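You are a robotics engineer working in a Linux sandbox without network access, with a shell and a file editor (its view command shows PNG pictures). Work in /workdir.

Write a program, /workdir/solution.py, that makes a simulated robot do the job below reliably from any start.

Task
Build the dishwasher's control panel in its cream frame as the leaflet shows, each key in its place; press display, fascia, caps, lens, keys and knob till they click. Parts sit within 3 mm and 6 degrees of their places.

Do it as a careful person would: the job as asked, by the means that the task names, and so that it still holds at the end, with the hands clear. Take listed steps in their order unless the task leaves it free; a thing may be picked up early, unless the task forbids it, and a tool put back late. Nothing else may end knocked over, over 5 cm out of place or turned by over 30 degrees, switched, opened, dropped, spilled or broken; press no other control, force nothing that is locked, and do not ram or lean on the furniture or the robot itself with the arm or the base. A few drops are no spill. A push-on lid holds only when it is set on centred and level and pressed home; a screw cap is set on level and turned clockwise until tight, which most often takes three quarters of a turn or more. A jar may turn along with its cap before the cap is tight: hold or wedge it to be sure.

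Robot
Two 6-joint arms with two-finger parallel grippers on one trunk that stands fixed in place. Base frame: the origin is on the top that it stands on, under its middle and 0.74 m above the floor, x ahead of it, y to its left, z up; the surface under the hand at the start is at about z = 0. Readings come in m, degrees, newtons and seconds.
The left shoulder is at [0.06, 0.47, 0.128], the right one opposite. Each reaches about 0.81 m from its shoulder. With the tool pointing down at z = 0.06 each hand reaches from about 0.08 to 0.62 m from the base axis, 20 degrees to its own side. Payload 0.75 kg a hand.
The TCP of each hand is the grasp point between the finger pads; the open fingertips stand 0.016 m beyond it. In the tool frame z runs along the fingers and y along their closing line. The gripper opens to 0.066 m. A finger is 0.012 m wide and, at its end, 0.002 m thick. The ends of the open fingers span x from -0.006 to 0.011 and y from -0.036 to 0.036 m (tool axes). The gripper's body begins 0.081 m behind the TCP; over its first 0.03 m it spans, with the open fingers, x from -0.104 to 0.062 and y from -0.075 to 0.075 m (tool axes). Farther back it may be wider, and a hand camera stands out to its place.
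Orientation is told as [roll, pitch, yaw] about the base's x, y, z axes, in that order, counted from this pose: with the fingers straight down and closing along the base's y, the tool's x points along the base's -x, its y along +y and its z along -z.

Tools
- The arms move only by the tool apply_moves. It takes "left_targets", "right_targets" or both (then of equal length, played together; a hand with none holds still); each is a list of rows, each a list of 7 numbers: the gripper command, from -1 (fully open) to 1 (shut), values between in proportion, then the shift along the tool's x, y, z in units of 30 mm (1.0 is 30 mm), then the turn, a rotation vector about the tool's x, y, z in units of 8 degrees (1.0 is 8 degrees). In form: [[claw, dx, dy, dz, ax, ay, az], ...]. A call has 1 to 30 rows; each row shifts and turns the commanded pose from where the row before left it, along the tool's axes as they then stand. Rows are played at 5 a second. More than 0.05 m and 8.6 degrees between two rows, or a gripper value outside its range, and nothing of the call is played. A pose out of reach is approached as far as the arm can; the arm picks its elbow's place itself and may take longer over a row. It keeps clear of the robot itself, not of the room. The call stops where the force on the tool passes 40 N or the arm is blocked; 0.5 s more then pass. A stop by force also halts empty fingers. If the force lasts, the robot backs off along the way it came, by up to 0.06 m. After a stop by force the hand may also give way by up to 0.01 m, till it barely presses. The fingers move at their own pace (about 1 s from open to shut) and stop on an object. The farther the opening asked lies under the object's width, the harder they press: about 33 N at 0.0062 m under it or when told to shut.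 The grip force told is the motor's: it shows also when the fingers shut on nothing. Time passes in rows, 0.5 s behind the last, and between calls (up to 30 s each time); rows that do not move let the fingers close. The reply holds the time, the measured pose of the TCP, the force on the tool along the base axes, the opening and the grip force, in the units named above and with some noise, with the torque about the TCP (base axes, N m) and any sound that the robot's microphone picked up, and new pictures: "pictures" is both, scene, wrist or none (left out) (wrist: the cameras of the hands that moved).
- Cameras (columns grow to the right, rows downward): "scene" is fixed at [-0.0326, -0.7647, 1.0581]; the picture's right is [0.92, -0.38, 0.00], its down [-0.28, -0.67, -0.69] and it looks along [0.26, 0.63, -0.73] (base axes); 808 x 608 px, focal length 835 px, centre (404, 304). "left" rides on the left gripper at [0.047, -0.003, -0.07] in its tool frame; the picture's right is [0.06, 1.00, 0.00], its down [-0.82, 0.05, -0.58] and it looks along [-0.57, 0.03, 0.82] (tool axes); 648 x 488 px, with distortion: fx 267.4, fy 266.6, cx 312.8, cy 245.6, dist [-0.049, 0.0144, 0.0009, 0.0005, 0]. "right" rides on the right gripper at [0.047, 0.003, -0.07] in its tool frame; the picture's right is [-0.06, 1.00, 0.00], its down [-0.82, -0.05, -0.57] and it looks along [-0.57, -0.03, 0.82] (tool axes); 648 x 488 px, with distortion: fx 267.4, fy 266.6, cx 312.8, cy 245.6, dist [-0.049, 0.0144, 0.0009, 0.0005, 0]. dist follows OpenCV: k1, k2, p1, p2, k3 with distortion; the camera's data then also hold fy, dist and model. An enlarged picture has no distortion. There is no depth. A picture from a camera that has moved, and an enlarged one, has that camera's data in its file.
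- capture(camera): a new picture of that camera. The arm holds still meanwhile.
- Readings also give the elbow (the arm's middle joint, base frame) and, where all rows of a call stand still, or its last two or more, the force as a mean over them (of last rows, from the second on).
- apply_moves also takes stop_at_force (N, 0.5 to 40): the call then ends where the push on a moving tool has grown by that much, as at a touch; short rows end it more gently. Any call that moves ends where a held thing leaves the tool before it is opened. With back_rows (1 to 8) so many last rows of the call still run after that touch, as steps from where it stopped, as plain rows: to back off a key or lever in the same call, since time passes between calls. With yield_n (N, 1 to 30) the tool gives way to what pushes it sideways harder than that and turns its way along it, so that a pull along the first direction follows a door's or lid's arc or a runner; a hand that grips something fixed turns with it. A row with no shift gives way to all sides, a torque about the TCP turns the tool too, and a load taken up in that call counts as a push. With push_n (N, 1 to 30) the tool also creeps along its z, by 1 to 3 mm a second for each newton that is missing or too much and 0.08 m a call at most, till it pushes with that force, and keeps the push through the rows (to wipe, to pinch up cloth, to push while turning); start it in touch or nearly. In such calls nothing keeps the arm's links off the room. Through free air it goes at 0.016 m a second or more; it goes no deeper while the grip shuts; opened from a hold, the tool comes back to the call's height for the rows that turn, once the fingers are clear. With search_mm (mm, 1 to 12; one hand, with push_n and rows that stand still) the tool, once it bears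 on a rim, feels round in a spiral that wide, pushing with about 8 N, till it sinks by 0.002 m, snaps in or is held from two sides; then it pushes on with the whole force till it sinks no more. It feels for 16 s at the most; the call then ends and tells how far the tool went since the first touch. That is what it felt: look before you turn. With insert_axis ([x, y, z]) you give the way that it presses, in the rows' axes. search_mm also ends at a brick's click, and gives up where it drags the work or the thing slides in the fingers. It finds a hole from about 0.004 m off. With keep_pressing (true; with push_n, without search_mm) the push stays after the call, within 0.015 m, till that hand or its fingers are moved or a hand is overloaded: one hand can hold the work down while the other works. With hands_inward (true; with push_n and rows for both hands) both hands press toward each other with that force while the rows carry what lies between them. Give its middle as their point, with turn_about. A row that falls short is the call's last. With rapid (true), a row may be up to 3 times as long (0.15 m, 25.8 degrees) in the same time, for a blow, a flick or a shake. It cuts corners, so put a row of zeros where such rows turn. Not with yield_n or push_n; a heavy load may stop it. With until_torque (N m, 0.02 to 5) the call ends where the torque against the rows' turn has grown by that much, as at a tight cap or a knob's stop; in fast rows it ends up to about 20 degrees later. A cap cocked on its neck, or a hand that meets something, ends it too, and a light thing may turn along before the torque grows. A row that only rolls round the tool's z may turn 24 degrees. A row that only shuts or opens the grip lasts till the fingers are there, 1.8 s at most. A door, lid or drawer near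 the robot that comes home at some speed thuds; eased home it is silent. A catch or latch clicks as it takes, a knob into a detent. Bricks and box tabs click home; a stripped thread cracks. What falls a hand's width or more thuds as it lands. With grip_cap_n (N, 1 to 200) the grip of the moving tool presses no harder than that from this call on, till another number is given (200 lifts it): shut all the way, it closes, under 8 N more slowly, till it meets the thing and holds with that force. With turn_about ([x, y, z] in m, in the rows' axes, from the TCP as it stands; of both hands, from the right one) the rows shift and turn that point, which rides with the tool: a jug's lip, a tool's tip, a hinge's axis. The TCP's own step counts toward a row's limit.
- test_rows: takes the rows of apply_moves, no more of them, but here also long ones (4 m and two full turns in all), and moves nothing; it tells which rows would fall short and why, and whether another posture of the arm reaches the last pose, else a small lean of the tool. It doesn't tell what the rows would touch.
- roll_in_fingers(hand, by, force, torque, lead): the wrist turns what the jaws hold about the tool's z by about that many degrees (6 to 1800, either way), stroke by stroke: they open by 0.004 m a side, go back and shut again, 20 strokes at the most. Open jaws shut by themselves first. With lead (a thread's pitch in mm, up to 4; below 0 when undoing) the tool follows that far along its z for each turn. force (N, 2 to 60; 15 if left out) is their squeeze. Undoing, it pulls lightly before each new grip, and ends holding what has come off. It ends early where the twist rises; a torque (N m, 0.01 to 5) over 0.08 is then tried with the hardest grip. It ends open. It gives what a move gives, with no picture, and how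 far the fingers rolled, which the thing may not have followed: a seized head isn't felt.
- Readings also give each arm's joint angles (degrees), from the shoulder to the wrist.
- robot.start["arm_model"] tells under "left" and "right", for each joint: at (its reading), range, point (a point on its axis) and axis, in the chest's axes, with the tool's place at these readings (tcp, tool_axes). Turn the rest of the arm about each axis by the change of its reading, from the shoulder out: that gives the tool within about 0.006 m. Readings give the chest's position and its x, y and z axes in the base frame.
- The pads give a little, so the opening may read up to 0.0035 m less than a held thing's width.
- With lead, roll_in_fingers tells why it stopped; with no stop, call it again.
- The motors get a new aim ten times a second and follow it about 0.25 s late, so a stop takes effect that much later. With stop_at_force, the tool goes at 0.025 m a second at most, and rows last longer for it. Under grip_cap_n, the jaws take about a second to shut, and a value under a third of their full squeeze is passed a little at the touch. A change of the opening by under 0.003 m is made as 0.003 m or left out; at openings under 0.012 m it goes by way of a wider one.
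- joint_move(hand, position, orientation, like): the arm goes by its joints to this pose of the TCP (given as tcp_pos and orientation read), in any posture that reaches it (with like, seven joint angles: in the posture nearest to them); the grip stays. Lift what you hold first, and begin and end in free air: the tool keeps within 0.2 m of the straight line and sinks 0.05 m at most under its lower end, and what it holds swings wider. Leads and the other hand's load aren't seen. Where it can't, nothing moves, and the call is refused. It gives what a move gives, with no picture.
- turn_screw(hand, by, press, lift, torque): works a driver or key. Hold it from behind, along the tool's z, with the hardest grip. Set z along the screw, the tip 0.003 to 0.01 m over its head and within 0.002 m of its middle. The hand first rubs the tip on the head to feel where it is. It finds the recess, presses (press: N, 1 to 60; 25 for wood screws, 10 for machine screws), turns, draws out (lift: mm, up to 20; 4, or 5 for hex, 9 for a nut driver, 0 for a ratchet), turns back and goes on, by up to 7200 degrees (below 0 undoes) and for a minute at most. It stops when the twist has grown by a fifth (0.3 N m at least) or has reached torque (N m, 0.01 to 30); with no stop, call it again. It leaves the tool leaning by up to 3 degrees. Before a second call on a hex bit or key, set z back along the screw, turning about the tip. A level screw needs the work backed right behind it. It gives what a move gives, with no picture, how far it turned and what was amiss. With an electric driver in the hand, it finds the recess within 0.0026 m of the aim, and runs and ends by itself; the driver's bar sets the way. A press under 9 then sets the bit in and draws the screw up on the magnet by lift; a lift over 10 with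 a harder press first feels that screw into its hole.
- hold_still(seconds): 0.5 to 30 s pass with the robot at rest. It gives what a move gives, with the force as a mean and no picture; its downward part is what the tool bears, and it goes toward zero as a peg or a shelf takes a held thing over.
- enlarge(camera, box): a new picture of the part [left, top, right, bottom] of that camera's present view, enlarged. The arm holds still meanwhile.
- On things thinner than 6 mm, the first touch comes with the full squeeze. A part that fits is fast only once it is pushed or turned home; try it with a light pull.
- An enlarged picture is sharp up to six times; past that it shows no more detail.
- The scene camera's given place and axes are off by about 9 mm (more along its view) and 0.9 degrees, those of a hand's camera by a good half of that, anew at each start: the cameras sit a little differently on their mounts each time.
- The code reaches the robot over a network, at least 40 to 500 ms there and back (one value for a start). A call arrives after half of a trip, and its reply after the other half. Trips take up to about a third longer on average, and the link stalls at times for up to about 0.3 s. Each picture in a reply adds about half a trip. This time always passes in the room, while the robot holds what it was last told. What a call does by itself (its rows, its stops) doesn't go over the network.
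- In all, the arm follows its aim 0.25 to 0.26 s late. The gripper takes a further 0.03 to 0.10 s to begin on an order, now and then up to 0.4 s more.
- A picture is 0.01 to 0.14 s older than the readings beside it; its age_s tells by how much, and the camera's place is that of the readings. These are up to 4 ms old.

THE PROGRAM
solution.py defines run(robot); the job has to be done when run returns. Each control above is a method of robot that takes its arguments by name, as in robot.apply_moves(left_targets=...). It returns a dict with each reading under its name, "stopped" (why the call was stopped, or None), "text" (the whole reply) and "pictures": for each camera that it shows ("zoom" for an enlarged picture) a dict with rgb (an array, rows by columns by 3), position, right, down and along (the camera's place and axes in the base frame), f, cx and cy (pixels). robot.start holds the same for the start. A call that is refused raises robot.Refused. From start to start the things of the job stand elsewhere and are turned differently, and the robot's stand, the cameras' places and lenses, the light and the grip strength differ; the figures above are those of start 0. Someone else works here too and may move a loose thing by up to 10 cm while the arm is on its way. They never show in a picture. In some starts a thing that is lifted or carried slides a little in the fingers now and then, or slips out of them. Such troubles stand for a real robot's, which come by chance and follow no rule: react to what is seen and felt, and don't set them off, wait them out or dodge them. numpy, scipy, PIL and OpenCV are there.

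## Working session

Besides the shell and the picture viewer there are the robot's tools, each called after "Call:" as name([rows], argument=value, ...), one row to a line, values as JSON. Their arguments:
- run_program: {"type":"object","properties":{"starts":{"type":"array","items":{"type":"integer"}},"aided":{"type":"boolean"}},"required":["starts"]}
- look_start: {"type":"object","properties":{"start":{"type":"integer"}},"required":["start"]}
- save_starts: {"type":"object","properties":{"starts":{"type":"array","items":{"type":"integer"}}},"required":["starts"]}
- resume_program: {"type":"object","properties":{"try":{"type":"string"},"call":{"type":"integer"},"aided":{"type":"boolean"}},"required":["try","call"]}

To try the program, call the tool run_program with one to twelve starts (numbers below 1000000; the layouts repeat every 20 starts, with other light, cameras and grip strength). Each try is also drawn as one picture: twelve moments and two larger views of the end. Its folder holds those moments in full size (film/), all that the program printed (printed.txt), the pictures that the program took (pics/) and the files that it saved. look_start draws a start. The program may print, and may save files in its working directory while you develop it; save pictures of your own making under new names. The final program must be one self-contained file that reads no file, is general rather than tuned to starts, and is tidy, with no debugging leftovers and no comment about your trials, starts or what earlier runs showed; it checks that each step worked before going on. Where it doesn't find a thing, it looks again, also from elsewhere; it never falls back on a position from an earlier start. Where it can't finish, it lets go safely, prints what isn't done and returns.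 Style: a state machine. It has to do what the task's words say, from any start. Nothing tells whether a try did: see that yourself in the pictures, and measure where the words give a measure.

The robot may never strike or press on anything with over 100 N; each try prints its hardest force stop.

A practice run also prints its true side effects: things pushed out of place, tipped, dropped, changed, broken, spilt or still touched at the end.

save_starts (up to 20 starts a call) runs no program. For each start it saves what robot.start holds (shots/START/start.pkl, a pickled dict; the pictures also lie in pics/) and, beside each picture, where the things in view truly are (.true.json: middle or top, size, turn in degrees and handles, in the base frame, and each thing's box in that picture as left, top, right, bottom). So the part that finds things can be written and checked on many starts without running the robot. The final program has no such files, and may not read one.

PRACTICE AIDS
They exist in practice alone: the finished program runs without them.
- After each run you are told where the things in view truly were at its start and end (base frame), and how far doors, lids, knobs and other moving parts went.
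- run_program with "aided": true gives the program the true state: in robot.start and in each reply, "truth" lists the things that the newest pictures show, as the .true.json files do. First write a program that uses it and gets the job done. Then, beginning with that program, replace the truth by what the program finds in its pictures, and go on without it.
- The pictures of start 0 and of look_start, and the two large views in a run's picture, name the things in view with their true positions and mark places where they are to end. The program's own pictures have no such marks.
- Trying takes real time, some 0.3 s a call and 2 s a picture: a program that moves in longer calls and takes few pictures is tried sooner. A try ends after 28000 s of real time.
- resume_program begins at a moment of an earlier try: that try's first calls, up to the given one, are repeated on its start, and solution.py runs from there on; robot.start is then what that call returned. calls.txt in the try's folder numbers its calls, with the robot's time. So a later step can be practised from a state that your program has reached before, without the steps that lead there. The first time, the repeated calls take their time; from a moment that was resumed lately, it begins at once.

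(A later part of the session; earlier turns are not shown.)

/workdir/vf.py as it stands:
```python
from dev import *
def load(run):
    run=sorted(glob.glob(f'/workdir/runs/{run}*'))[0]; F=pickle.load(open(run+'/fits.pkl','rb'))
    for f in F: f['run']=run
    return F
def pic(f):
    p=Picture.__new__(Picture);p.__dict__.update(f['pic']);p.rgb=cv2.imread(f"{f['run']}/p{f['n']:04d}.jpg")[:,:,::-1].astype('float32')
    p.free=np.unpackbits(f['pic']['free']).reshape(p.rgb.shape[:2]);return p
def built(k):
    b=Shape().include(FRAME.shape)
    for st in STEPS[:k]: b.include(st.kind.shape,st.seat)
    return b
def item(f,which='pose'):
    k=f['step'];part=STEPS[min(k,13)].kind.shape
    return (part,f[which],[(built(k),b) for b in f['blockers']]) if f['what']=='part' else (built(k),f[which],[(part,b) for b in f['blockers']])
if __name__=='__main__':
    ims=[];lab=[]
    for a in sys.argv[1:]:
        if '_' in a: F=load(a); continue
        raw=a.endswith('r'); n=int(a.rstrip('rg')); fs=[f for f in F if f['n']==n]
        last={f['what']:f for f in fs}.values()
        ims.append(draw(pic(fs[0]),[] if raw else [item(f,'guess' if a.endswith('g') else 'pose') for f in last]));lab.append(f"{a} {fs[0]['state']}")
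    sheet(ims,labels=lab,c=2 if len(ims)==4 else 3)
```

View /workdir/v/a.png

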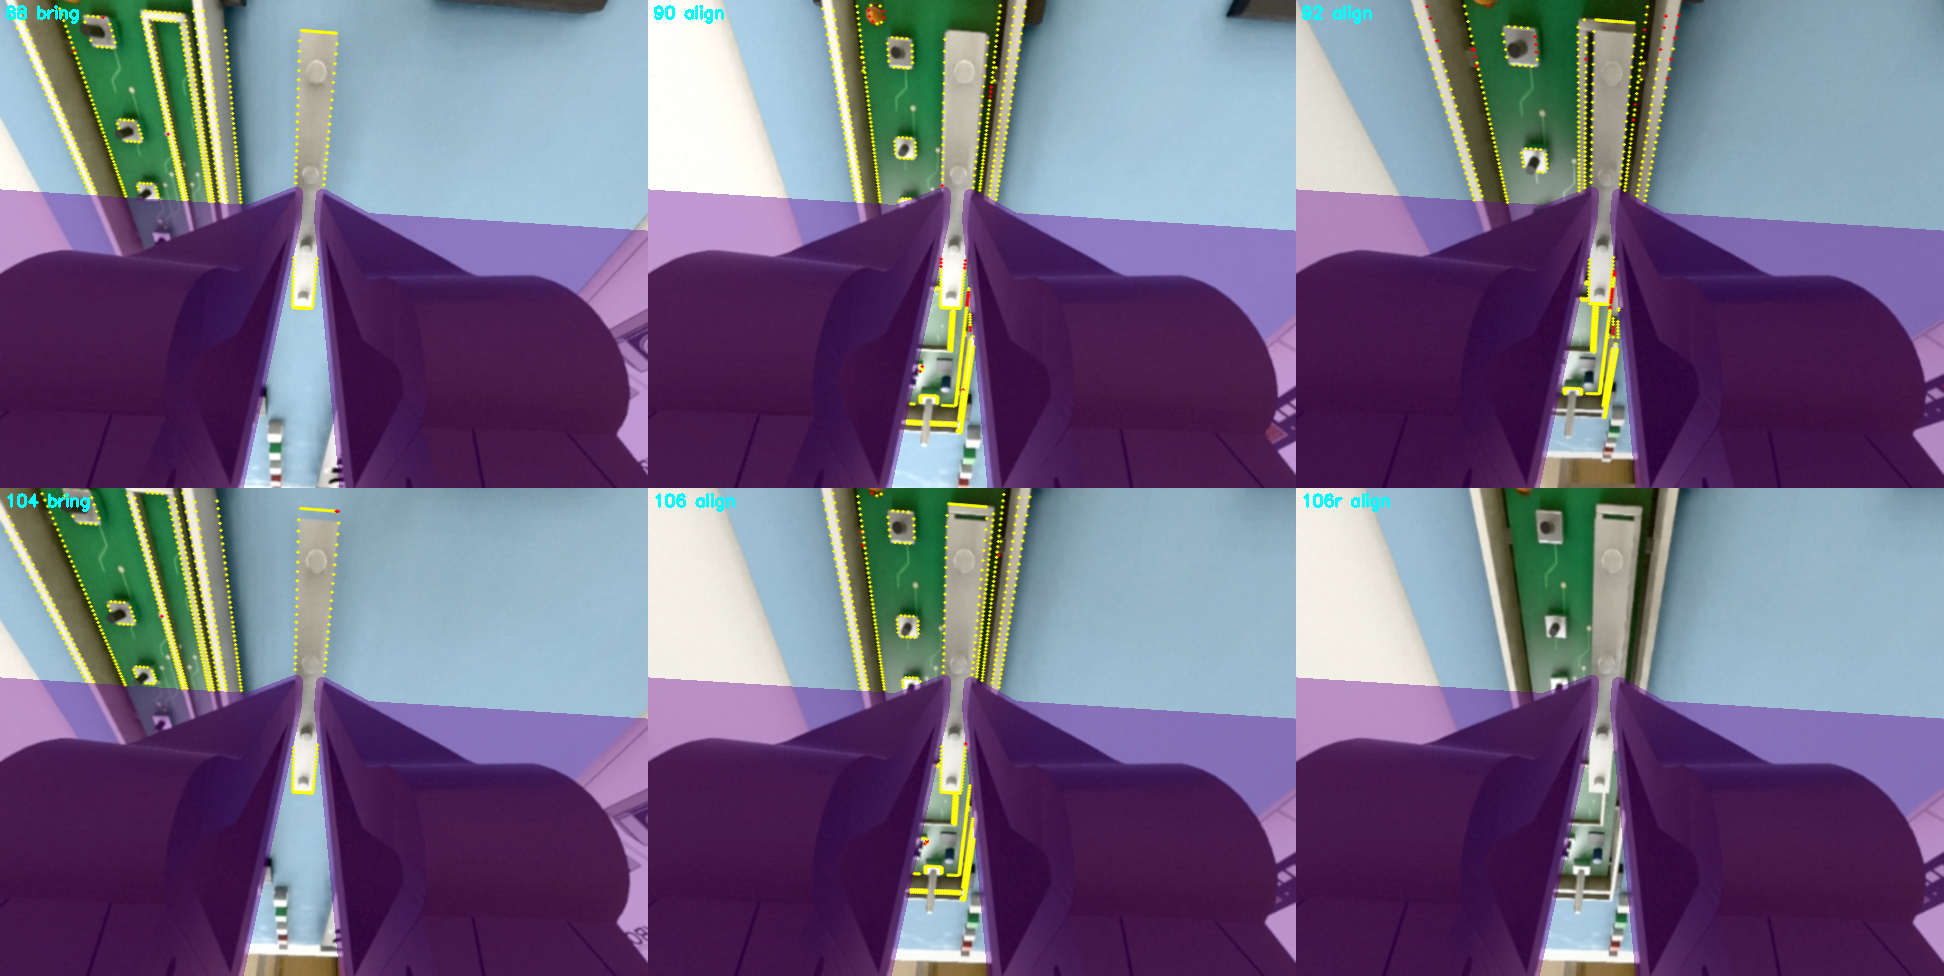

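```bash
cd /workdir && f(){ awk -v a=$2 -v b=$3 '{n=substr($1,2)+0} n>=a&&n<=b' runs/$1/log.txt | cut -c1-140 | grep -v "fit built" | awk '{k=$3" "$4" "$5} !(($3=="fit"||$3=="TRUE")&&k==p){print} {p=k}'; echo; }; f 021_start20 653 690; f 021_start22 640 680
```

```text
[654 1075s]    TRUE 1.0 65.0 foot 19.0 top 37.0 yaw -0.0 tilt 1
[655 1075s]    fit part p655 n=156 share=0.99 moved [ 0.03 -0.03  0.19  0.14 -0.13  0.  ] strain 0.5
[655 1075s]    EST [-0.2  65.28 18.88  0.74 -0.63 -0.04] held [ 0.44 -0.03 -0.42 -0.02 -0.17  0.  ]
[656 1077s] ALIGN knob right
[657 1077s]    TRUE -1.0 2.0 foot 21.0 top 39.0 yaw -0.0 tilt 0
[658 1077s]    fit part p658 n=156 share=0.98 moved [ 0.02 -0.01  0.09 -0.01  0.01 -0.  ] strain 0.3
[658 1077s]    EST [-2.5   2.08 20.28  0.08 -0.03 -0.09] held [ 0.46 -0.05 -0.34 -0.03 -0.16  0.  ]
[659 1079s]    play 4  [ 0.27 -0.08 10.02 -0.02 -0.23 -0.02] F [ 4.1  8.4 -0.3] open 35
[660 1079s]    TRUE 1.0 0.0 foot 10.0 top 29.0 yaw -0.0 tilt 0
[661 1079s]    fit part p661 n=156 share=0.97 moved [-0.01  0.01  0.03  0.03  0.05  0.  ] strain 0.2
[661 1079s]    EST [ 0.09  0.05  9.79 -0.14 -0.14 -0.03] held [ 0.45 -0.04 -0.31  0.   -0.11  0.  ]
[661 1079s] INSERT knob right
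[662 1081s]    play 7  [-0.4   0.3   7.76  0.31  0.68 -0.  ] F [2.9 3.6 6. ] open 35
[663 1087s]    play 26  [ 3.16 -2.17  7.76 -0.03 -0.33 -0.12] F [1.3 0.7 1.1] open 35
[664 1089s]    play 6  [ 0.31 -0.25  7.66  0.22  0.68 -0.2 ] F [0.7 0.6 2.4] open 35
[665 1095s]    play 26  [ 2.47 -2.26  8.05 -0.03 -0.33  0.08] F [-1.4 -1.  -0.2] open 35
[666 1096s]    play 6  [-0.45 -0.62  7.78  0.22  0.58  0.1 ] F [0.7 1.8 2.9] open 35
[666 1096s] PRINT knob: it did not go in
[666 1096s] RECOVER knob right
[666 1096s] BRING knob right
[668 1099s]    TRUE 4.0 66.0 foot 32.0 top 50.0 yaw -0.0 tilt 1
[669 1099s]    fit part p669 n=156 share=1.00 moved [ 0.01 -0.01 -0.03 -0.03  0.04  0.  ] strain 0.2
[669 1099s]    EST [ 3.56 65.3  31.3  -0.13  0.26 -0.25] held [ 0.46 -0.05 -0.34 -0.03 -0.07  0.  ]
[670 1102s] ALIGN knob right
[671 1102s]    TRUE -2.0 -3.0 foot 27.0 top 46.0 yaw -0.0 tilt 0
[672 1102s]    fit part p672 n=156 share=0.96 moved [ 0.    0.    0.05  0.02  0.03 -0.  ] strain 0.2
[672 1102s]    EST [-3.01 -2.39 26.96  0.34  0.13  0.37] held [ 0.46 -0.05 -0.28 -0.01 -0.04  0.  ]
[673 1104s]    play 5  [-0.    1.02 16.98  0.01  0.31 -0.06] F [0.9 2.7 0.8] open 35
[674 1104s]    TRUE 1.0 1.0 foot 17.0 top 36.0 yaw -0.0 tilt 0
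[675 1104s]    fit part p675 n=156 share=0.99 moved [-0.01 -0.    0.01 -0.01  0.04  0.  ] strain 0.2
[675 1104s]    EST [-0.1   1.08 16.56 -0.16  0.33 -0.12] held [ 0.46 -0.05 -0.27 -0.03  0.    0.  ]
[676 1105s]    play 4  [ 1.18 -0.61 10.58  0.07 -0.15 -0.1 ] F [-1.3 -3.  -0.6] open 35
[677 1107s]    play 4  [ 0.46 -0.91  8.77 -0.33 -0.27  0.01] F [-2.3 -4.4 -1.4] open 35
[678 1108s]    play 4  [-0.64  0.08  8.6  -0.05  0.15 -0.09] F [2.5 6.4 0.2] open 35
[679 1109s]    play 4  [ 0.71  1.37  9.9   0.27 -0.24  0.09] F [-0.1  0.9 -1.7] open 35
[680 1111s]    play 4  [-0.24 -0.32 10.44 -0.14 -0.06  0.  ] F [-0.4 -0.6 -2.1] open 35
[680 1111s] INSERT knob right
[681 1113s]    play 7  [-1.39  0.25  4.24  0.03  0.45 -0.05] F [0.1 0.8 0.5] open 35
[682 1114s]    play 1  [-1.19  0.26  4.34  0.03  0.45 -0.05] F [ 1.7  1.3 -1. ] open 35
[683 1115s]    play 2  [-1.29  0.31  4.55  0.13  0.46 -0.06] F [ 0.5  1.7 -1.1] open 41
[684 1116s]    play 5  [-1.98  0.6  16.55  0.18  0.45 -0.08] F [ 0.4  1.1 -1. ] open 41
[684 1116s] CHECK knob right
[686 1118s]    TRUE -1.0 0.0 foot 1.0 top 19.0 yaw -0.0 tilt 0
[687 1118s]    fit part p687 n=184 share=0.86 moved [-0.96 -0.08  1.69 -0.11 -0.22 -0.  ] strain 1.3
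[687 1118s] PRESS knob right
[688 1119s]    play 4  [-1.58  0.76 18.11  0.27  0.55 -0.09] F [0.8 3.8 1.1] open 0
[689 1121s]    play 4  [ 0.81 -0.57  8.28 -0.02  0.04 -0.03] F [-0.7 -1.7 -0.8] open 0
[690 1122s]    play 5  [ 0.45 -0.32  0.19 -0.12 -0.06 -0.09] F [-0.4 -0.9 -0.4] open 0

[641 1027s]    TRUE 0.0 63.0 foot 15.0 top 33.0 yaw -0.0 tilt 1
[642 1027s]    fit part p642 n=157 share=0.98 moved [-0.   -0.07 -0.18 -0.18  0.01  0.  ] strain 0.5
[642 1027s]    EST [ 0.86 63.1  15.54  0.57 -0.66  0.25] held [ 0.79 -0.07 -0.49 -0.2  -0.01  0.  ]
[643 1030s] ALIGN knob right
[644 1030s]    TRUE -1.0 2.0 foot 25.0 top 43.0 yaw -0.0 tilt 0
[645 1030s]    fit part p645 n=158 share=0.95 moved [ 0.01 -0.01  0.24 -0.04  0.08  0.  ] strain 0.8
[645 1030s]    EST [-2.33  2.08 24.87  0.37  0.23  0.08] held [ 0.81 -0.08 -0.24 -0.24  0.07  0.  ]
[646 1032s]    play 5  [ 0.35 -1.01 12.77 -0.19 -0.   -0.05] F [-2.  -1.9 -1.2] open 35
[647 1032s]    TRUE 1.0 -1.0 foot 13.0 top 31.0 yaw -0.0 tilt 0
[648 1032s]    fit part p648 n=158 share=0.87 moved [ 0.05 -0.01  0.13  0.02 -0.    0.  ] strain 0.5
[648 1032s]    EST [ 0.16 -1.1  12.52 -0.24  0.06 -0.02] held [ 0.86 -0.09 -0.11 -0.22  0.07  0.  ]
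[649 1034s]    play 4  [ 0.05  0.81 10.6   0.04 -0.07  0.18] F [-0.8 -0.1 -0.2] open 35
[650 1035s]    play 4  [-0.52  1.12 10.69  0.18  0.05 -0.31] F [1.6 1.7 0.2] open 35
[651 1037s]    play 4  [-0.41 -0.64  9.3  -0.16  0.16  0.12] F [2.1 2.2 0.4] open 35
[652 1038s]    play 4  [ 1.34 -0.06  9.37  0.03 -0.25  0.09] F [ 0.6  1.2 -1.4] open 35
[653 1040s]    play 4  [-0.44 -0.43 11.82 -0.25  0.05  0.08] F [-0.7 -1.1 -1.3] open 35
[654 1041s]    play 4  [-0.37  0.89 10.88  0.26  0.13  0.09] F [ 1.8  2.  -0.6] open 35
[655 1042s]    play 4  [ 0.12  0.55 10.82  0.19 -0.04 -0.42] F [ 1.6 -0.6 -0.6] open 35
[655 1042s] INSERT knob right
[656 1044s]    play 7  [-0.93  1.19  8.14  0.14  0.53  0.26] F [-1.1 -2.3 11.1] open 35
[657 1050s]    play 26  [ 1.06 -0.57  8.39 -0.06 -0.04  0.03] F [0.7 0.5 7.4] open 35
[658 1052s]    play 6  [-0.81  1.27  8.25  0.36  0.64  0.06] F [-1.8 -2.1 10. ] open 35
[659 1058s]    play 26  [ 0.82 -1.09  8.2  -0.17 -0.14  0.12] F [-1.5 -2.   8.5] open 35
[660 1060s]    play 6  [-0.71  0.2   7.95  0.36  0.64  0.17] F [-1.6 -2.9 13.4] open 35
[660 1060s] PRINT knob: it did not go in
[660 1060s] RECOVER knob right
[660 1060s] BRING knob right
[662 1062s]    TRUE 3.0 62.0 foot 23.0 top 42.0 yaw -0.0 tilt 1
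[663 1062s]    fit part p663 n=157 share=0.99 moved [ 0.01  0.   -0.18 -0.08  0.07  0.  ] strain 0.8
[663 1062s]    EST [ 2.07 61.13 23.14 -0.25 -0.22  0.14] held [ 0.86 -0.09 -0.29 -0.3   0.14  0.  ]
[664 1065s] ALIGN knob right
[665 1065s]    TRUE -1.0 1.0 foot 25.0 top 44.0 yaw -0.0 tilt 0
[666 1065s]    fit part p666 n=158 share=0.92 moved [-0.03 -0.03  0.19 -0.05  0.08 -0.  ] strain 0.8
[666 1065s]    EST [-1.88  1.38 25.06  0.16  0.21  0.1 ] held [ 0.84 -0.12 -0.1  -0.35  0.22  0.  ]
[667 1067s]    play 5  [ 0.23 -0.1  12.73  0.02 -0.04 -0.14] F [ 1.4  2.  -0.4] open 35
[668 1067s]    TRUE 1.0 0.0 foot 13.0 top 31.0 yaw -0.0 tilt 0
[669 1067s]    fit part p669 n=158 share=0.87 moved [ 0.04  0.01  0.14  0.02  0.03 -0.  ] strain 0.5
[669 1067s]    EST [ 0.34  0.01 12.71 -0.03  0.01 -0.15] held [ 0.88 -0.11  0.04 -0.33  0.25 -0.  ]
[670 1069s]    play 4  [ 0.64 -0.01 11.42 -0.03  0.01 -0.13] F [0.7 2.1 0.5] open 35
[671 1070s]    play 4  [-0.12  0.22 10.7   0.06  0.1   0.08] F [-0.6  0.6 -1.1] open 35
[671 1070s] INSERT knob right
[672 1072s]    play 7  [-0.33  0.14  0.42  0.01  0.03  0.11] F [1.5 1.4 1.6] open 35
[673 1074s]    play 2  [-0.33  0.14  0.42  0.01  0.03  0.11] F [-0.6 -1.  -0.3] open 41
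[674 1075s]    play 5  [-0.02 -0.42  9.42  0.22 -0.47  0.05] F [-1.2 -1.6 -1.6] open 41
[674 1075s] CHECK knob right
[676 1077s]    TRUE 1.0 0.0 foot 1.0 top 19.0 yaw -0.0 tilt 0
[677 1077s]    fit part p677 n=181 share=0.86 moved [-0.    0.38  1.88  0.31 -0.31 -0.  ] strain 0.9
[677 1077s] PRESS knob right
[678 1078s]    play 4  [-1.89  0.48 15.73 -0.09  0.29  0.14] F [-1.7 -1.  -0.4] open 0
[679 1080s]    play 4  [ 0.56 -0.01  7.82  0.07 -0.19  0.12] F [0.8 0.5 0.3] open 0
[680 1082s]    play 5  [-0.5  -1.06  0.36 -0.15  0.24  0.15] F [0.5 0.5 1.2] open 0
```

```bash
cd /workdir && f(){ awk -v a=$2 -v b=$3 '{n=substr($1,2)+0} n>=a&&n<=b' runs/$1/log.txt | cut -c1-140 | grep -v "fit built" | awk '{k=$3" "$4" "$5} !(($3=="fit"||$3=="TRUE")&&k==p){print} {p=k}'; echo; }; f 021_start24 566 606; f 021_start27 583 620 | grep -E "TRUE|LOST|EST|[A-Z]{5} knob"
```

```text
[566 878s]    play 5  [15.27 -9.49 16.31  0.   -0.07  0.11] F [-1.9 -2.1 -2. ] open 0
[566 878s] ADVANCE dial ring right
[566 878s] FIND knob right
[566 878s] APPROACH knob right
[569 883s]    LOST [290. 207.   9.] yaw 0 tilt 0
[569 883s]    fit part p569 n=179 share=0.98 moved [ 0.33  0.2   0.14  0.11 -0.08 -0.  ] strain 0.4
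[569 883s]    colour 0.96 0.00
[569 883s] GRASP knob right
[572 888s]    MAT seen 0.1 felt 0.8 [0.6 0.7 5.6]
[575 893s] BRING knob right
[577 897s]    TRUE 2.0 63.0 foot 17.0 top 35.0 yaw 8.0 tilt 1
[578 897s]    fit part p578 n=151 share=0.90 moved [ 0.29  0.09 -0.1   0.11 -0.08 -0.  ] strain 0.6
[578 897s]    EST [ 1.61 62.79 17.48  0.76 -0.65  0.38] held [ 0.28  0.09  0.17  0.12 -0.09 -0.  ]
[579 900s] ALIGN knob right
[580 900s]    TRUE 0.0 1.0 foot 23.0 top 42.0 yaw 8.0 tilt 0
[581 900s]    fit part p581 n=151 share=0.89 moved [ 0.04 -0.03  0.12 -0.02 -0.08  0.  ] strain 0.5
[581 900s]    EST [-0.37  1.32 23.32  0.19  0.16  0.18] held [ 0.33  0.06  0.29  0.1  -0.16 -0.  ]
[582 902s]    play 5  [ 1.56 -0.38 16.26  0.01 -0.14 -0.18] F [-1.7 -4.7 -1.2] open 34
[583 902s]    TRUE 2.0 0.0 foot 17.0 top 35.0 yaw 8.0 tilt 0
[584 902s]    fit part p584 n=151 share=0.85 moved [ 0.04  0.01  0.06  0.02 -0.04  0.  ] strain 0.3
[584 902s]    EST [ 1.42 -0.28 16.44  0.06 -0.17 -0.24] held [ 0.36  0.07  0.35  0.11 -0.2  -0.  ]
[585 904s]    play 4  [ 0.06  0.27  8.32  0.04 -0.06 -0.1 ] F [ 0.  -0.9  0.5] open 34
[586 905s]    play 4  [-1.26 -0.1   8.96 -0.08  0.23 -0.1 ] F [4.2 4.  0.5] open 34
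[587 907s]    play 4  [ 0.86 -0.27 10.04 -0.16 -0.28  0.19] F [-0.2  0.6 -1.9] open 34
[588 908s]    play 4  [ 0.16  0.38 10.42  0.04 -0.06 -0.21] F [ 0.5  1.9 -0.4] open 34
[588 908s] INSERT knob right
[589 910s]    play 7  [-0.39 -0.03  2.5   0.01  0.03  0.43] F [-0.2 -0.6  0.4] open 34
[590 911s]    play 1  [ 0.06 -0.36  2.61 -0.09 -0.07  0.43] F [ 0.2 -2.5 -2.2] open 34
[591 912s]    play 2  [-0.36  0.63  3.72  0.12 -0.06  0.42] F [-1.1 -3.  -1.5] open 41
[592 914s]    play 5  [-1.9   2.   16.19  0.13  0.12  0.49] F [ 1.   2.1 -0.8] open 41
[592 914s] CHECK knob right
[594 915s]    TRUE 1.0 0.0 foot 1.0 top 19.0 yaw 9.0 tilt 0
[595 915s]    fit part p595 n=179 share=0.82 moved [ 0.37 -0.12  2.36  0.33 -0.17  0.  ] strain 1.0
[595 915s] PRESS knob right
[596 917s]    play 4  [-1.33  0.25 14.36  0.01  0.04  0.19] F [1.2 2.4 0. ] open 0
[597 918s]    play 4  [ 0.87 -0.25  6.95 -0.11  0.04  0.13] F [-2.  -1.2 -1.5] open 0
[598 920s]    play 5  [-0.22  0.41  0.48  0.2  -0.04  0.06] F [3.7 4.6 4.1] open 0
[599 921s]    play 3  [0.18 0.41 0.54 0.38 0.27 0.06] F [3.  5.1 8.1] open 0
[599 921s]    FELT 0.5
[600 923s]    play 5  [0.74 0.32 0.46 0.39 0.17 0.06] F [ 0.   2.  10.4] open 0
[601 924s]    play 5  [ 0.75  0.15  0.25  0.29  0.17 -0.03] F [ 0.9  1.5 16.2] open 0
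[602 926s]    play 5  [ 0.81  0.06 -0.23  0.29  0.07 -0.03] F [-0.4  0.7 20.2] open 0
[603 927s]    play 5  [ 0.81 -0.04 -0.53  0.29  0.07 -0.03] F [ 2.   5.2 29.1] open 0
[604 929s]    SAYS heard: snap
[604 929s]    play 5  [ 0.6  -0.08 -1.23  0.4   0.08 -0.03] F [ 2.9  3.6 37.4] open 0
[605 931s]    play 7  [ 0.95 -0.8  17.51  0.04 -0.26 -0.03] F [-1.8 -2.3 -1.8] open 0
[605 931s] ADVANCE knob right
[605 931s] FINISH  right
[606 934s] PRINT The panel is built.
[606 934s] friction [array([0.05, 0.61, 0.31, 0.06, 0.07, 0.03]), array([0.09, 0.69, 0.29, 0.09, 0.02, 0.07])]

[583 1105s] APPROACH knob right
[586 1110s]    LOST [290. 207.   9.] yaw 0 tilt 0
[586 1110s] GRASP knob right
[591 1120s] BRING knob right
[593 1124s]    TRUE 1.0 62.0 foot 22.0 top 41.0 yaw 14.0 tilt 0
[594 1124s]    EST [-0.09 61.7  22.22  0.5  -0.35  0.55] held [ 0.38  0.01 -1.46 -0.09 -0.1  -0.  ]
[595 1128s] ALIGN knob right
[596 1128s]    TRUE 1.0 0.0 foot 17.0 top 35.0 yaw 13.0 tilt 0
[597 1128s]    EST [-0.25  0.78 17.1  -0.14 -0.63 -0.03] held [ 0.74 -0.11 -0.46 -0.31 -0.26 -0.  ]
[599 1131s]    TRUE 2.0 1.0 foot 14.0 top 33.0 yaw 13.0 tilt 1
[600 1131s]    EST [ 0.23  1.6  14.69 -0.02  0.26 -0.08] held [ 0.76 -0.13 -0.45 -0.35 -0.26 -0.  ]
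[603 1137s] INSERT knob right
[607 1144s] CHECK knob right
[609 1146s]    TRUE 0.0 0.0 foot 1.0 top 19.0 yaw 13.0 tilt 0
[610 1146s] PRESS knob right
[618 1161s] ADVANCE knob right
```

```bash
cd /workdir && for d in runs/01[6-9]* runs/02*; do awk '/FIND knob/{k=1} /FIND dial/{k=2} k&&/BRING/{b=1} b&&/TRUE/{y=$(NF-2); t=1;b=0} t&&/ play /{printf "%s %s yaw %s open %s | ", FILENAME=="x"?"":"",k==1?"knob":"ring",y,$NF; t=0} END{print ""}' $d/log.txt; done | grep yaw; grep -h -B1 -A12 -i '"programme knob"' shots/0/pics/*scene*.true.json | head -60
```

```text
 ring yaw -0.0 open 45 |  knob yaw -0.0 open 35 | 
 ring yaw -0.0 open 45 |  knob yaw -0.0 open 35 |  knob yaw -0.0 open 35 | 
 ring yaw -0.0 open 45 |  knob yaw -0.0 open 35 | 
 ring yaw -0.0 open 45 |  ring yaw -0.0 open 45 |  knob yaw 1.0 open 33 | 
 ring yaw -0.0 open 45 |  knob yaw -0.0 open 34 | 
 ring yaw 1.0 open 45 |  knob yaw -0.0 open 35 | 
 ring yaw -0.0 open 45 |  knob yaw -0.0 open 34 | 
 ring yaw -0.0 open 45 |  knob yaw -0.0 open 35 | 
 ring yaw -0.0 open 45 |  knob yaw -0.0 open 35 | 
 ring yaw -0.0 open 45 |  knob yaw 1.0 open 35 | 
 ring yaw -0.0 open 45 |  knob yaw -0.0 open 35 | 
 ring yaw -0.0 open 45 |  knob yaw -0.0 open 35 |  knob yaw -0.0 open 35 | 
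 ring yaw -0.0 open 45 |  knob yaw -0.0 open 35 |  knob yaw -0.0 open 35 | 
 ring yaw -0.0 open 45 |  knob yaw 8.0 open 34 | 
 ring yaw -0.0 open 45 |  knob yaw -0.0 open 35 | 
 ring yaw -0.0 open 45 |  knob yaw -0.0 open 34 | 
 ring yaw -0.0 open 45 |  knob yaw 14.0 open 34 | 
 ring yaw -0.0 open 45 |  knob yaw -0.0 open 35 | 
{"time_s": 0.0, "things": [{"name": "circuit board", "centre": [0.408, 0.305, 0.05], "size": [0.27, 0.046, 0.04], "yaw": -90.0, "tilt": 0, "foot_top_z": [0.03, 0.07], "box": [366, 185, 430, 281]}, {"name": "light guide", "centre": [0.323, 0.43, 0.028], "size": [0.096, 0.009, 0.012], "yaw": -90.0, "tilt": 0, "foot_top_z": [0.022, 0.034], "box": [327, 185, 348, 219]}, {"name": "dial ring", "centre": [0.485, -0.115, 0.025], "size": [0.046, 0.046, 0.006], "yaw": -90.0, "tilt": 0, "foot_top_z": [0.022, 0.028], "box": [536, 375, 566, 400]}, {"name": "display module", "centre": [0.323, 0.32, 0.028], "size": [0.056, 0.022, 0.011], "yaw": -90.0, "tilt": 0, "foot_top_z": [0.022, 0.033], "box": [346, 224, 368, 250]}, {"name": "panel fascia", "centre": [0.408, -0.135, 0.032], "size": [0.279, 0.058, 0.02], "yaw": -90.0, "tilt": 0, "foot_top_z": [0.022, 0.042], "box": [464, 343, 577, 493]}, {"name": "end cap", "centre": [0.408, 0.48, 0.031], "size": [0.02, 0.058, 0.017], "yaw": -90.0, "tilt": 0, "foot_top_z": [0.022, 0.039], "box": [358, 170, 383, 182]}, {"name": "end cap", "centre": [0.408, -0.31, 0.031], "size": [0.02, 0.058, 0.017], "yaw": -90.0, "tilt": 0, "foot_top_z": [0.022, 0.039], "box": [550, 491, 594, 519]}, {"name": "display lens", "centre": [0.481, 0.385, 0.027], "size": [0.066, 0.03, 0.009], "yaw": -90.0, "tilt": 0, "foot_top_z": [0.022, 0.031], "box": [422, 186, 436, 210]}, {"name": "power key", "centre": [0.323, -0.27, 0.029], "size": [0.02, 0.014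, 0.014], "yaw": -90.0, "tilt": 0, "foot_top_z": [0.022, 0.036], "box": [495, 494, 511, 513]}, {"name": "option key", "centre": [0.323, -0.12, 0.029], "size": [0.02, 0.014, 0.014], "yaw": -90.0, "tilt": 0, "foot_top_z": [0.022, 0.036]}, {"name": "option key", "centre": [0.323, -0.22, 0.029], "size": [0.02, 0.014, 0.014], "yaw": -90.0, "tilt": 0, "foot_top_z": [0.022, 0.036], "box": [479, 465, 495, 483]}, {"name": "option key", "centre": [0.323, -0.32, 0.029], "size": [0.02, 0.014, 0.014], "yaw": -90.0, "tilt": 0, "foot_top_z": [0.022, 0.036], "box": [511, 524, 528, 544]}, {"name": "start key", "centre": [0.323, -0.17, 0.029], "size": [0.02, 0.014, 0.014], "yaw": -90.0, "tilt": 0, "foot_top_z": [0.022, 0.036], "box": [464, 438, 479, 455]}, {"name": "programme knob", "centre": [0.485, -0.205, 0.031], "size": [0.036, 0.036, 0.018], "yaw": -90.0, "tilt": 0, "foot_top_z": [0.022, 0.04], "box": [568, 417, 594, 443]}, {"name": "panel frame", "centre": [0.278, 0.085, 0.033], "size": [0.32, 0.058, 0.022], "yaw": -90.0, "tilt": 0, "foot_top_z": [0.022, 0.044], "box": [331, 259, 417, 390]}, {"name": "panel kit board", "centre": [0.363, 0.085, 0.016], "size": [0.86, 0.32, 0.031], "yaw": -90.0, "tilt": 0, "foot_top_z": [0.0, 0.031], "box": [265, 163, 654, 591]}]}
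```

```bash
cd /workdir && python3 vf.py 021_start27 586r 594r 610r 021_start22 642r 648r 677r; ls runs/021_start27/p06* runs/021_start27/p058*
```

```text
runs/021_start27/p0586.jpg
runs/021_start27/p0600.jpg
runs/021_start27/p0609.jpg
runs/021_start27/p0610.jpg
```

View /workdir/v/a.png

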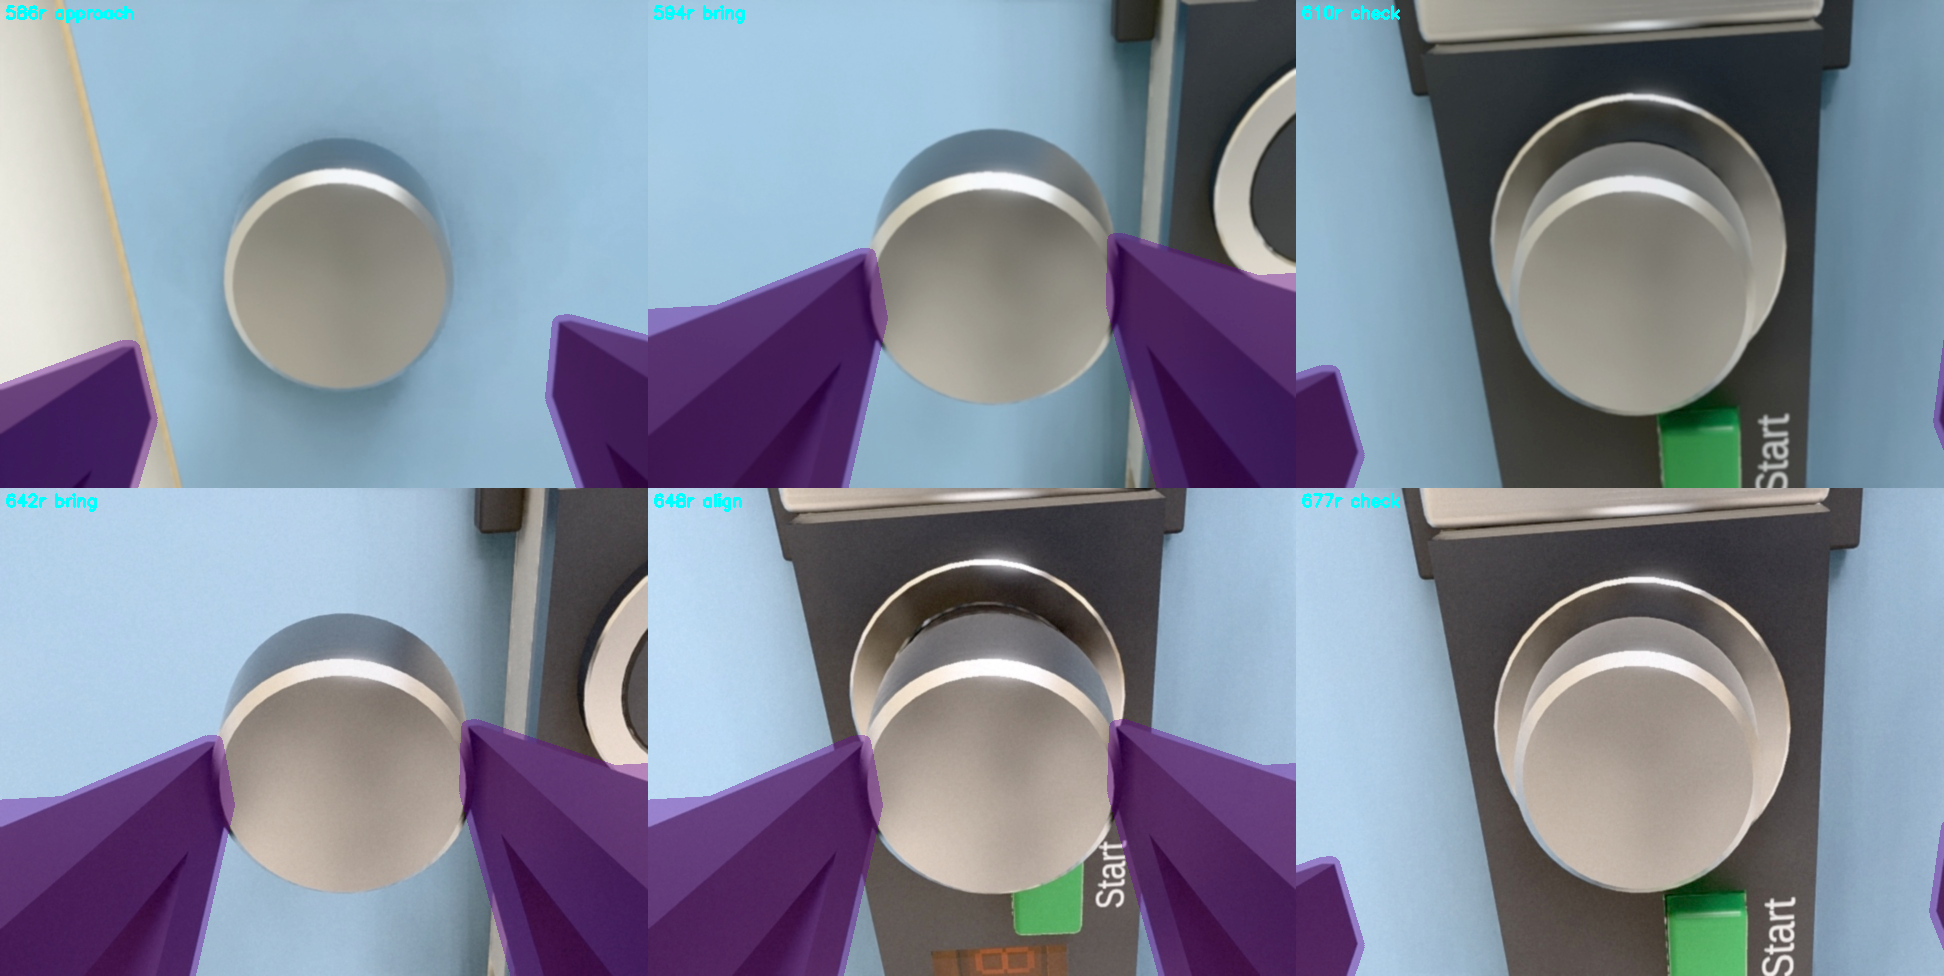

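```bash
cd /workdir && f(){ awk -v a=$2 -v b=$3 '{n=substr($1,2)+0} n>=a&&n<=b' runs/$1/log.txt | cut -c1-140 | awk '{k=$3" "$4" "$5} !(($3=="TRUE")&&k==p){print} {p=k}'; echo; }; f 021_start20 172 215; python3 vf.py 021_start20 179 179r 179g 021_start22 242 021_start25 212 021_start27 172
```

```text
[172 285s]    play 4  [-0.61  1.14  9.4   0.08  0.12 -0.21] F [-0.9 -2.2 -2.1] open 57
[173 286s]    play 4  [ 0.27 -0.83  8.39 -0.22 -0.    0.3 ] F [-1.6 -2.6 -2.9] open 57
[173 286s] INSERT fascia right
[174 288s]    play 6  [-0.63  0.23  3.2   0.05  0.12  0.12] F [-0.5  1.1 -0.1] open 57
[175 288s]    play 1  [ 0.59  0.17  4.03 -0.01 -0.28  0.04] F [-2.8 -4.8 -1.4] open 57
[176 290s]    play 2  [-0.87  0.28  4.5   0.07  0.02  0.11] F [ 1.1  1.5 -0.4] open 63
[177 291s]    play 5  [-1.31  0.44 14.92  0.29 -0.45  0.43] F [3.2 7.7 0.5] open 63
[177 291s] CHECK fascia right
[179 293s]    TRUE 0.0 0.0 foot 1.5 top 21.5 yaw -0.0 tilt 0
[179 293s]    fit built p179 n=21 share=0.38 moved [ 0.73 -0.   -0.36  0.02  0.03  0.  ] strain 1.5
[179 293s]    fit part p179 n=707 share=0.96 moved [-2.34 -1.67  0.8   0.05  0.15 -0.03] strain 3.6
[179 293s] PRINT fascia: it does not sit in its place
[179 293s] LOOK_NEAR fascia right
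[182 301s]    LOST [ 0.  0. 28.] yaw 0 tilt 0
[186 305s]    fit built p185 n=1161 share=0.38 moved [-0.3   1.22  1.15  0.09  0.48 -0.09] strain 1.3
[186 305s]    fit built p185 n=1158 share=0.37 moved [-0.51  0.75 -0.43 -0.12  0.07 -0.69] strain 1.5
[186 305s]    fit built p185 n=1204 share=0.36 moved [ 1.34 -0.13 -0.37  0.25  0.08 -0.05] strain 0.9
[186 305s]    fit built p185 n=1158 share=0.37 moved [-0.55  0.74 -0.44 -0.14  0.05 -0.22] strain 0.8
[186 305s]    colour 0.96 0.11
[186 305s]    HUNT (array([-2.54, -2.39, 25.56]), 'yaw -0 tilt 0') 5s
[186 305s] APPROACH fascia left
[188 316s]    fit part p188 n=702 share=0.95 moved [-0.14  0.01 -0.5  -0.31 -0.14  0.06] strain 0.3
[188 316s]    fit part p188 n=702 share=0.95 moved [-0.13  0.03 -0.5  -0.21 -0.15 -0.55] strain 0.3
[188 316s]    fit part p188 n=702 share=0.95 moved [-0.15  0.01 -0.5  -0.3  -0.15  0.67] strain 0.4
[188 316s]    colour 0.96 0.02
[188 316s] GRASP fascia left
[193 324s] BRING fascia left
[195 326s]    TRUE 2.0 65.0 foot 47.5 top 67.5 yaw -0.0 tilt 0
[195 326s]    fit part p195 n=674 share=0.93 moved [0.12 0.12 0.01 0.65 0.   0.18] strain 0.6
[195 326s]    fit built p195 n=340 share=0.86 moved [-0.31 -2.1  -1.14  0.11  0.41 -0.13] strain 1.5
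[195 326s]    EST [-1.1  64.51 48.06  0.41 -0.39  0.45] held [ 0.62  0.12  0.17  0.64 -0.14  0.18]
[196 329s] ALIGN fascia left
[197 329s]    TRUE 4.0 1.0 foot 45.5 top 68.5 yaw -0.0 tilt 0
[197 329s]    fit part p197 n=674 share=0.88 moved [ 0.    0.01 -0.    0.18  0.01 -0.01] strain 0.5
[197 329s]    fit built p197 n=81 share=0.95 moved [-1.24  0.4  -0.66 -0.06 -0.01  0.04] strain 2.9
[197 329s]    EST [ 0.96  0.62 46.85  0.23  0.06 -0.12] held [ 0.63  0.12  0.17  0.82 -0.14  0.17]
[198 331s]    play 7  [ 1.75  0.71 15.53  0.42 -0.54  0.02] F [ 2.4 -3.9  2.1] open 57
[199 331s]    TRUE 4.0 1.0 foot 1.5 top 50.5 yaw -0.0 tilt 6
[199 331s]    fit part p199 n=671 share=0.32 moved [-0.58 -0.03  0.09 -0.02 -0.45 -0.05] strain 2.9
[199 331s]    fit part p199 n=676 share=0.92 moved [-0.18 -0.02  0.09 -0.2   0.09  0.11] strain 0.3
[199 331s]    fit part p199 n=676 share=0.92 moved [ 0.42 -0.02 -0.5  -0.2  -0.45  0.11] strain 0.4
[199 331s]    fit part p199 n=676 share=0.92 moved [-0.18 -0.02  0.68 -0.2   0.62  0.11] strain 0.4
[199 331s]    fit part p199 n=676 share=0.92 moved [ 1.   -0.02  0.2  -0.21 -5.83  0.1 ] strain 1.5
[199 331s]    fit built p199 n=143 share=0.96 moved [-1.09  0.66 -0.5  -0.12  0.03  0.03] strain 2.7
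[199 331s]    EST [ 3.83 -0.03 16.23  0.34 -6.39  0.06] held [ 1.63  0.11  0.37  0.62 -5.96  0.23]
[200 333s]    play 4  [ 2.37  0.08 15.61  0.27 -0.91  0.04] F [-2.5  3.2  5.8] open 57
[201 334s]    play 4  [ 2.37  0.21 15.51  0.37 -0.91  0.13] F [-0.4 -1.  17.2] open 57
[201 334s] INSERT fascia left
[202 336s]    SAYS stopped in row 7 (left hand): the force on the tool passed its limit at 43 N ; 
[202 336s]    play 9  [ 2.92  0.59 14.82  0.56 -1.02  0.11] F [-0.2  1.2  0.4] open 57
[202 336s] PRINT fascia: stopped in row 7 (left hand): the force on the tool passed its limit at 43 N (the readings are from after the stop)
[202 336s] RECOVER fascia left
[202 336s] SET_DOWN fascia left
[207 347s] APPROACH fascia left
[210 350s]    LOST [68. 80. 14.] yaw 0 tilt 10
[210 350s]    fit part p210 n=742 share=0.50 moved [-0.71  0.11  2.29 -0.59  0.35  0.08] strain 2.3
[210 350s]    fit part p210 n=727 share=0.58 moved [ 0.54 -0.7   2.91 -0.77  0.07  0.74] strain 2.8
[210 350s]    fit part p210 n=742 share=0.51 moved [-0.71  0.07  2.29 -0.6   0.35 -0.52] strain 2.3
[210 350s]    colour 0.89 0.11
[210 350s] PRINT fascia: the part is not where it was seen
[210 350s] LOOK_NEAR fascia left
```

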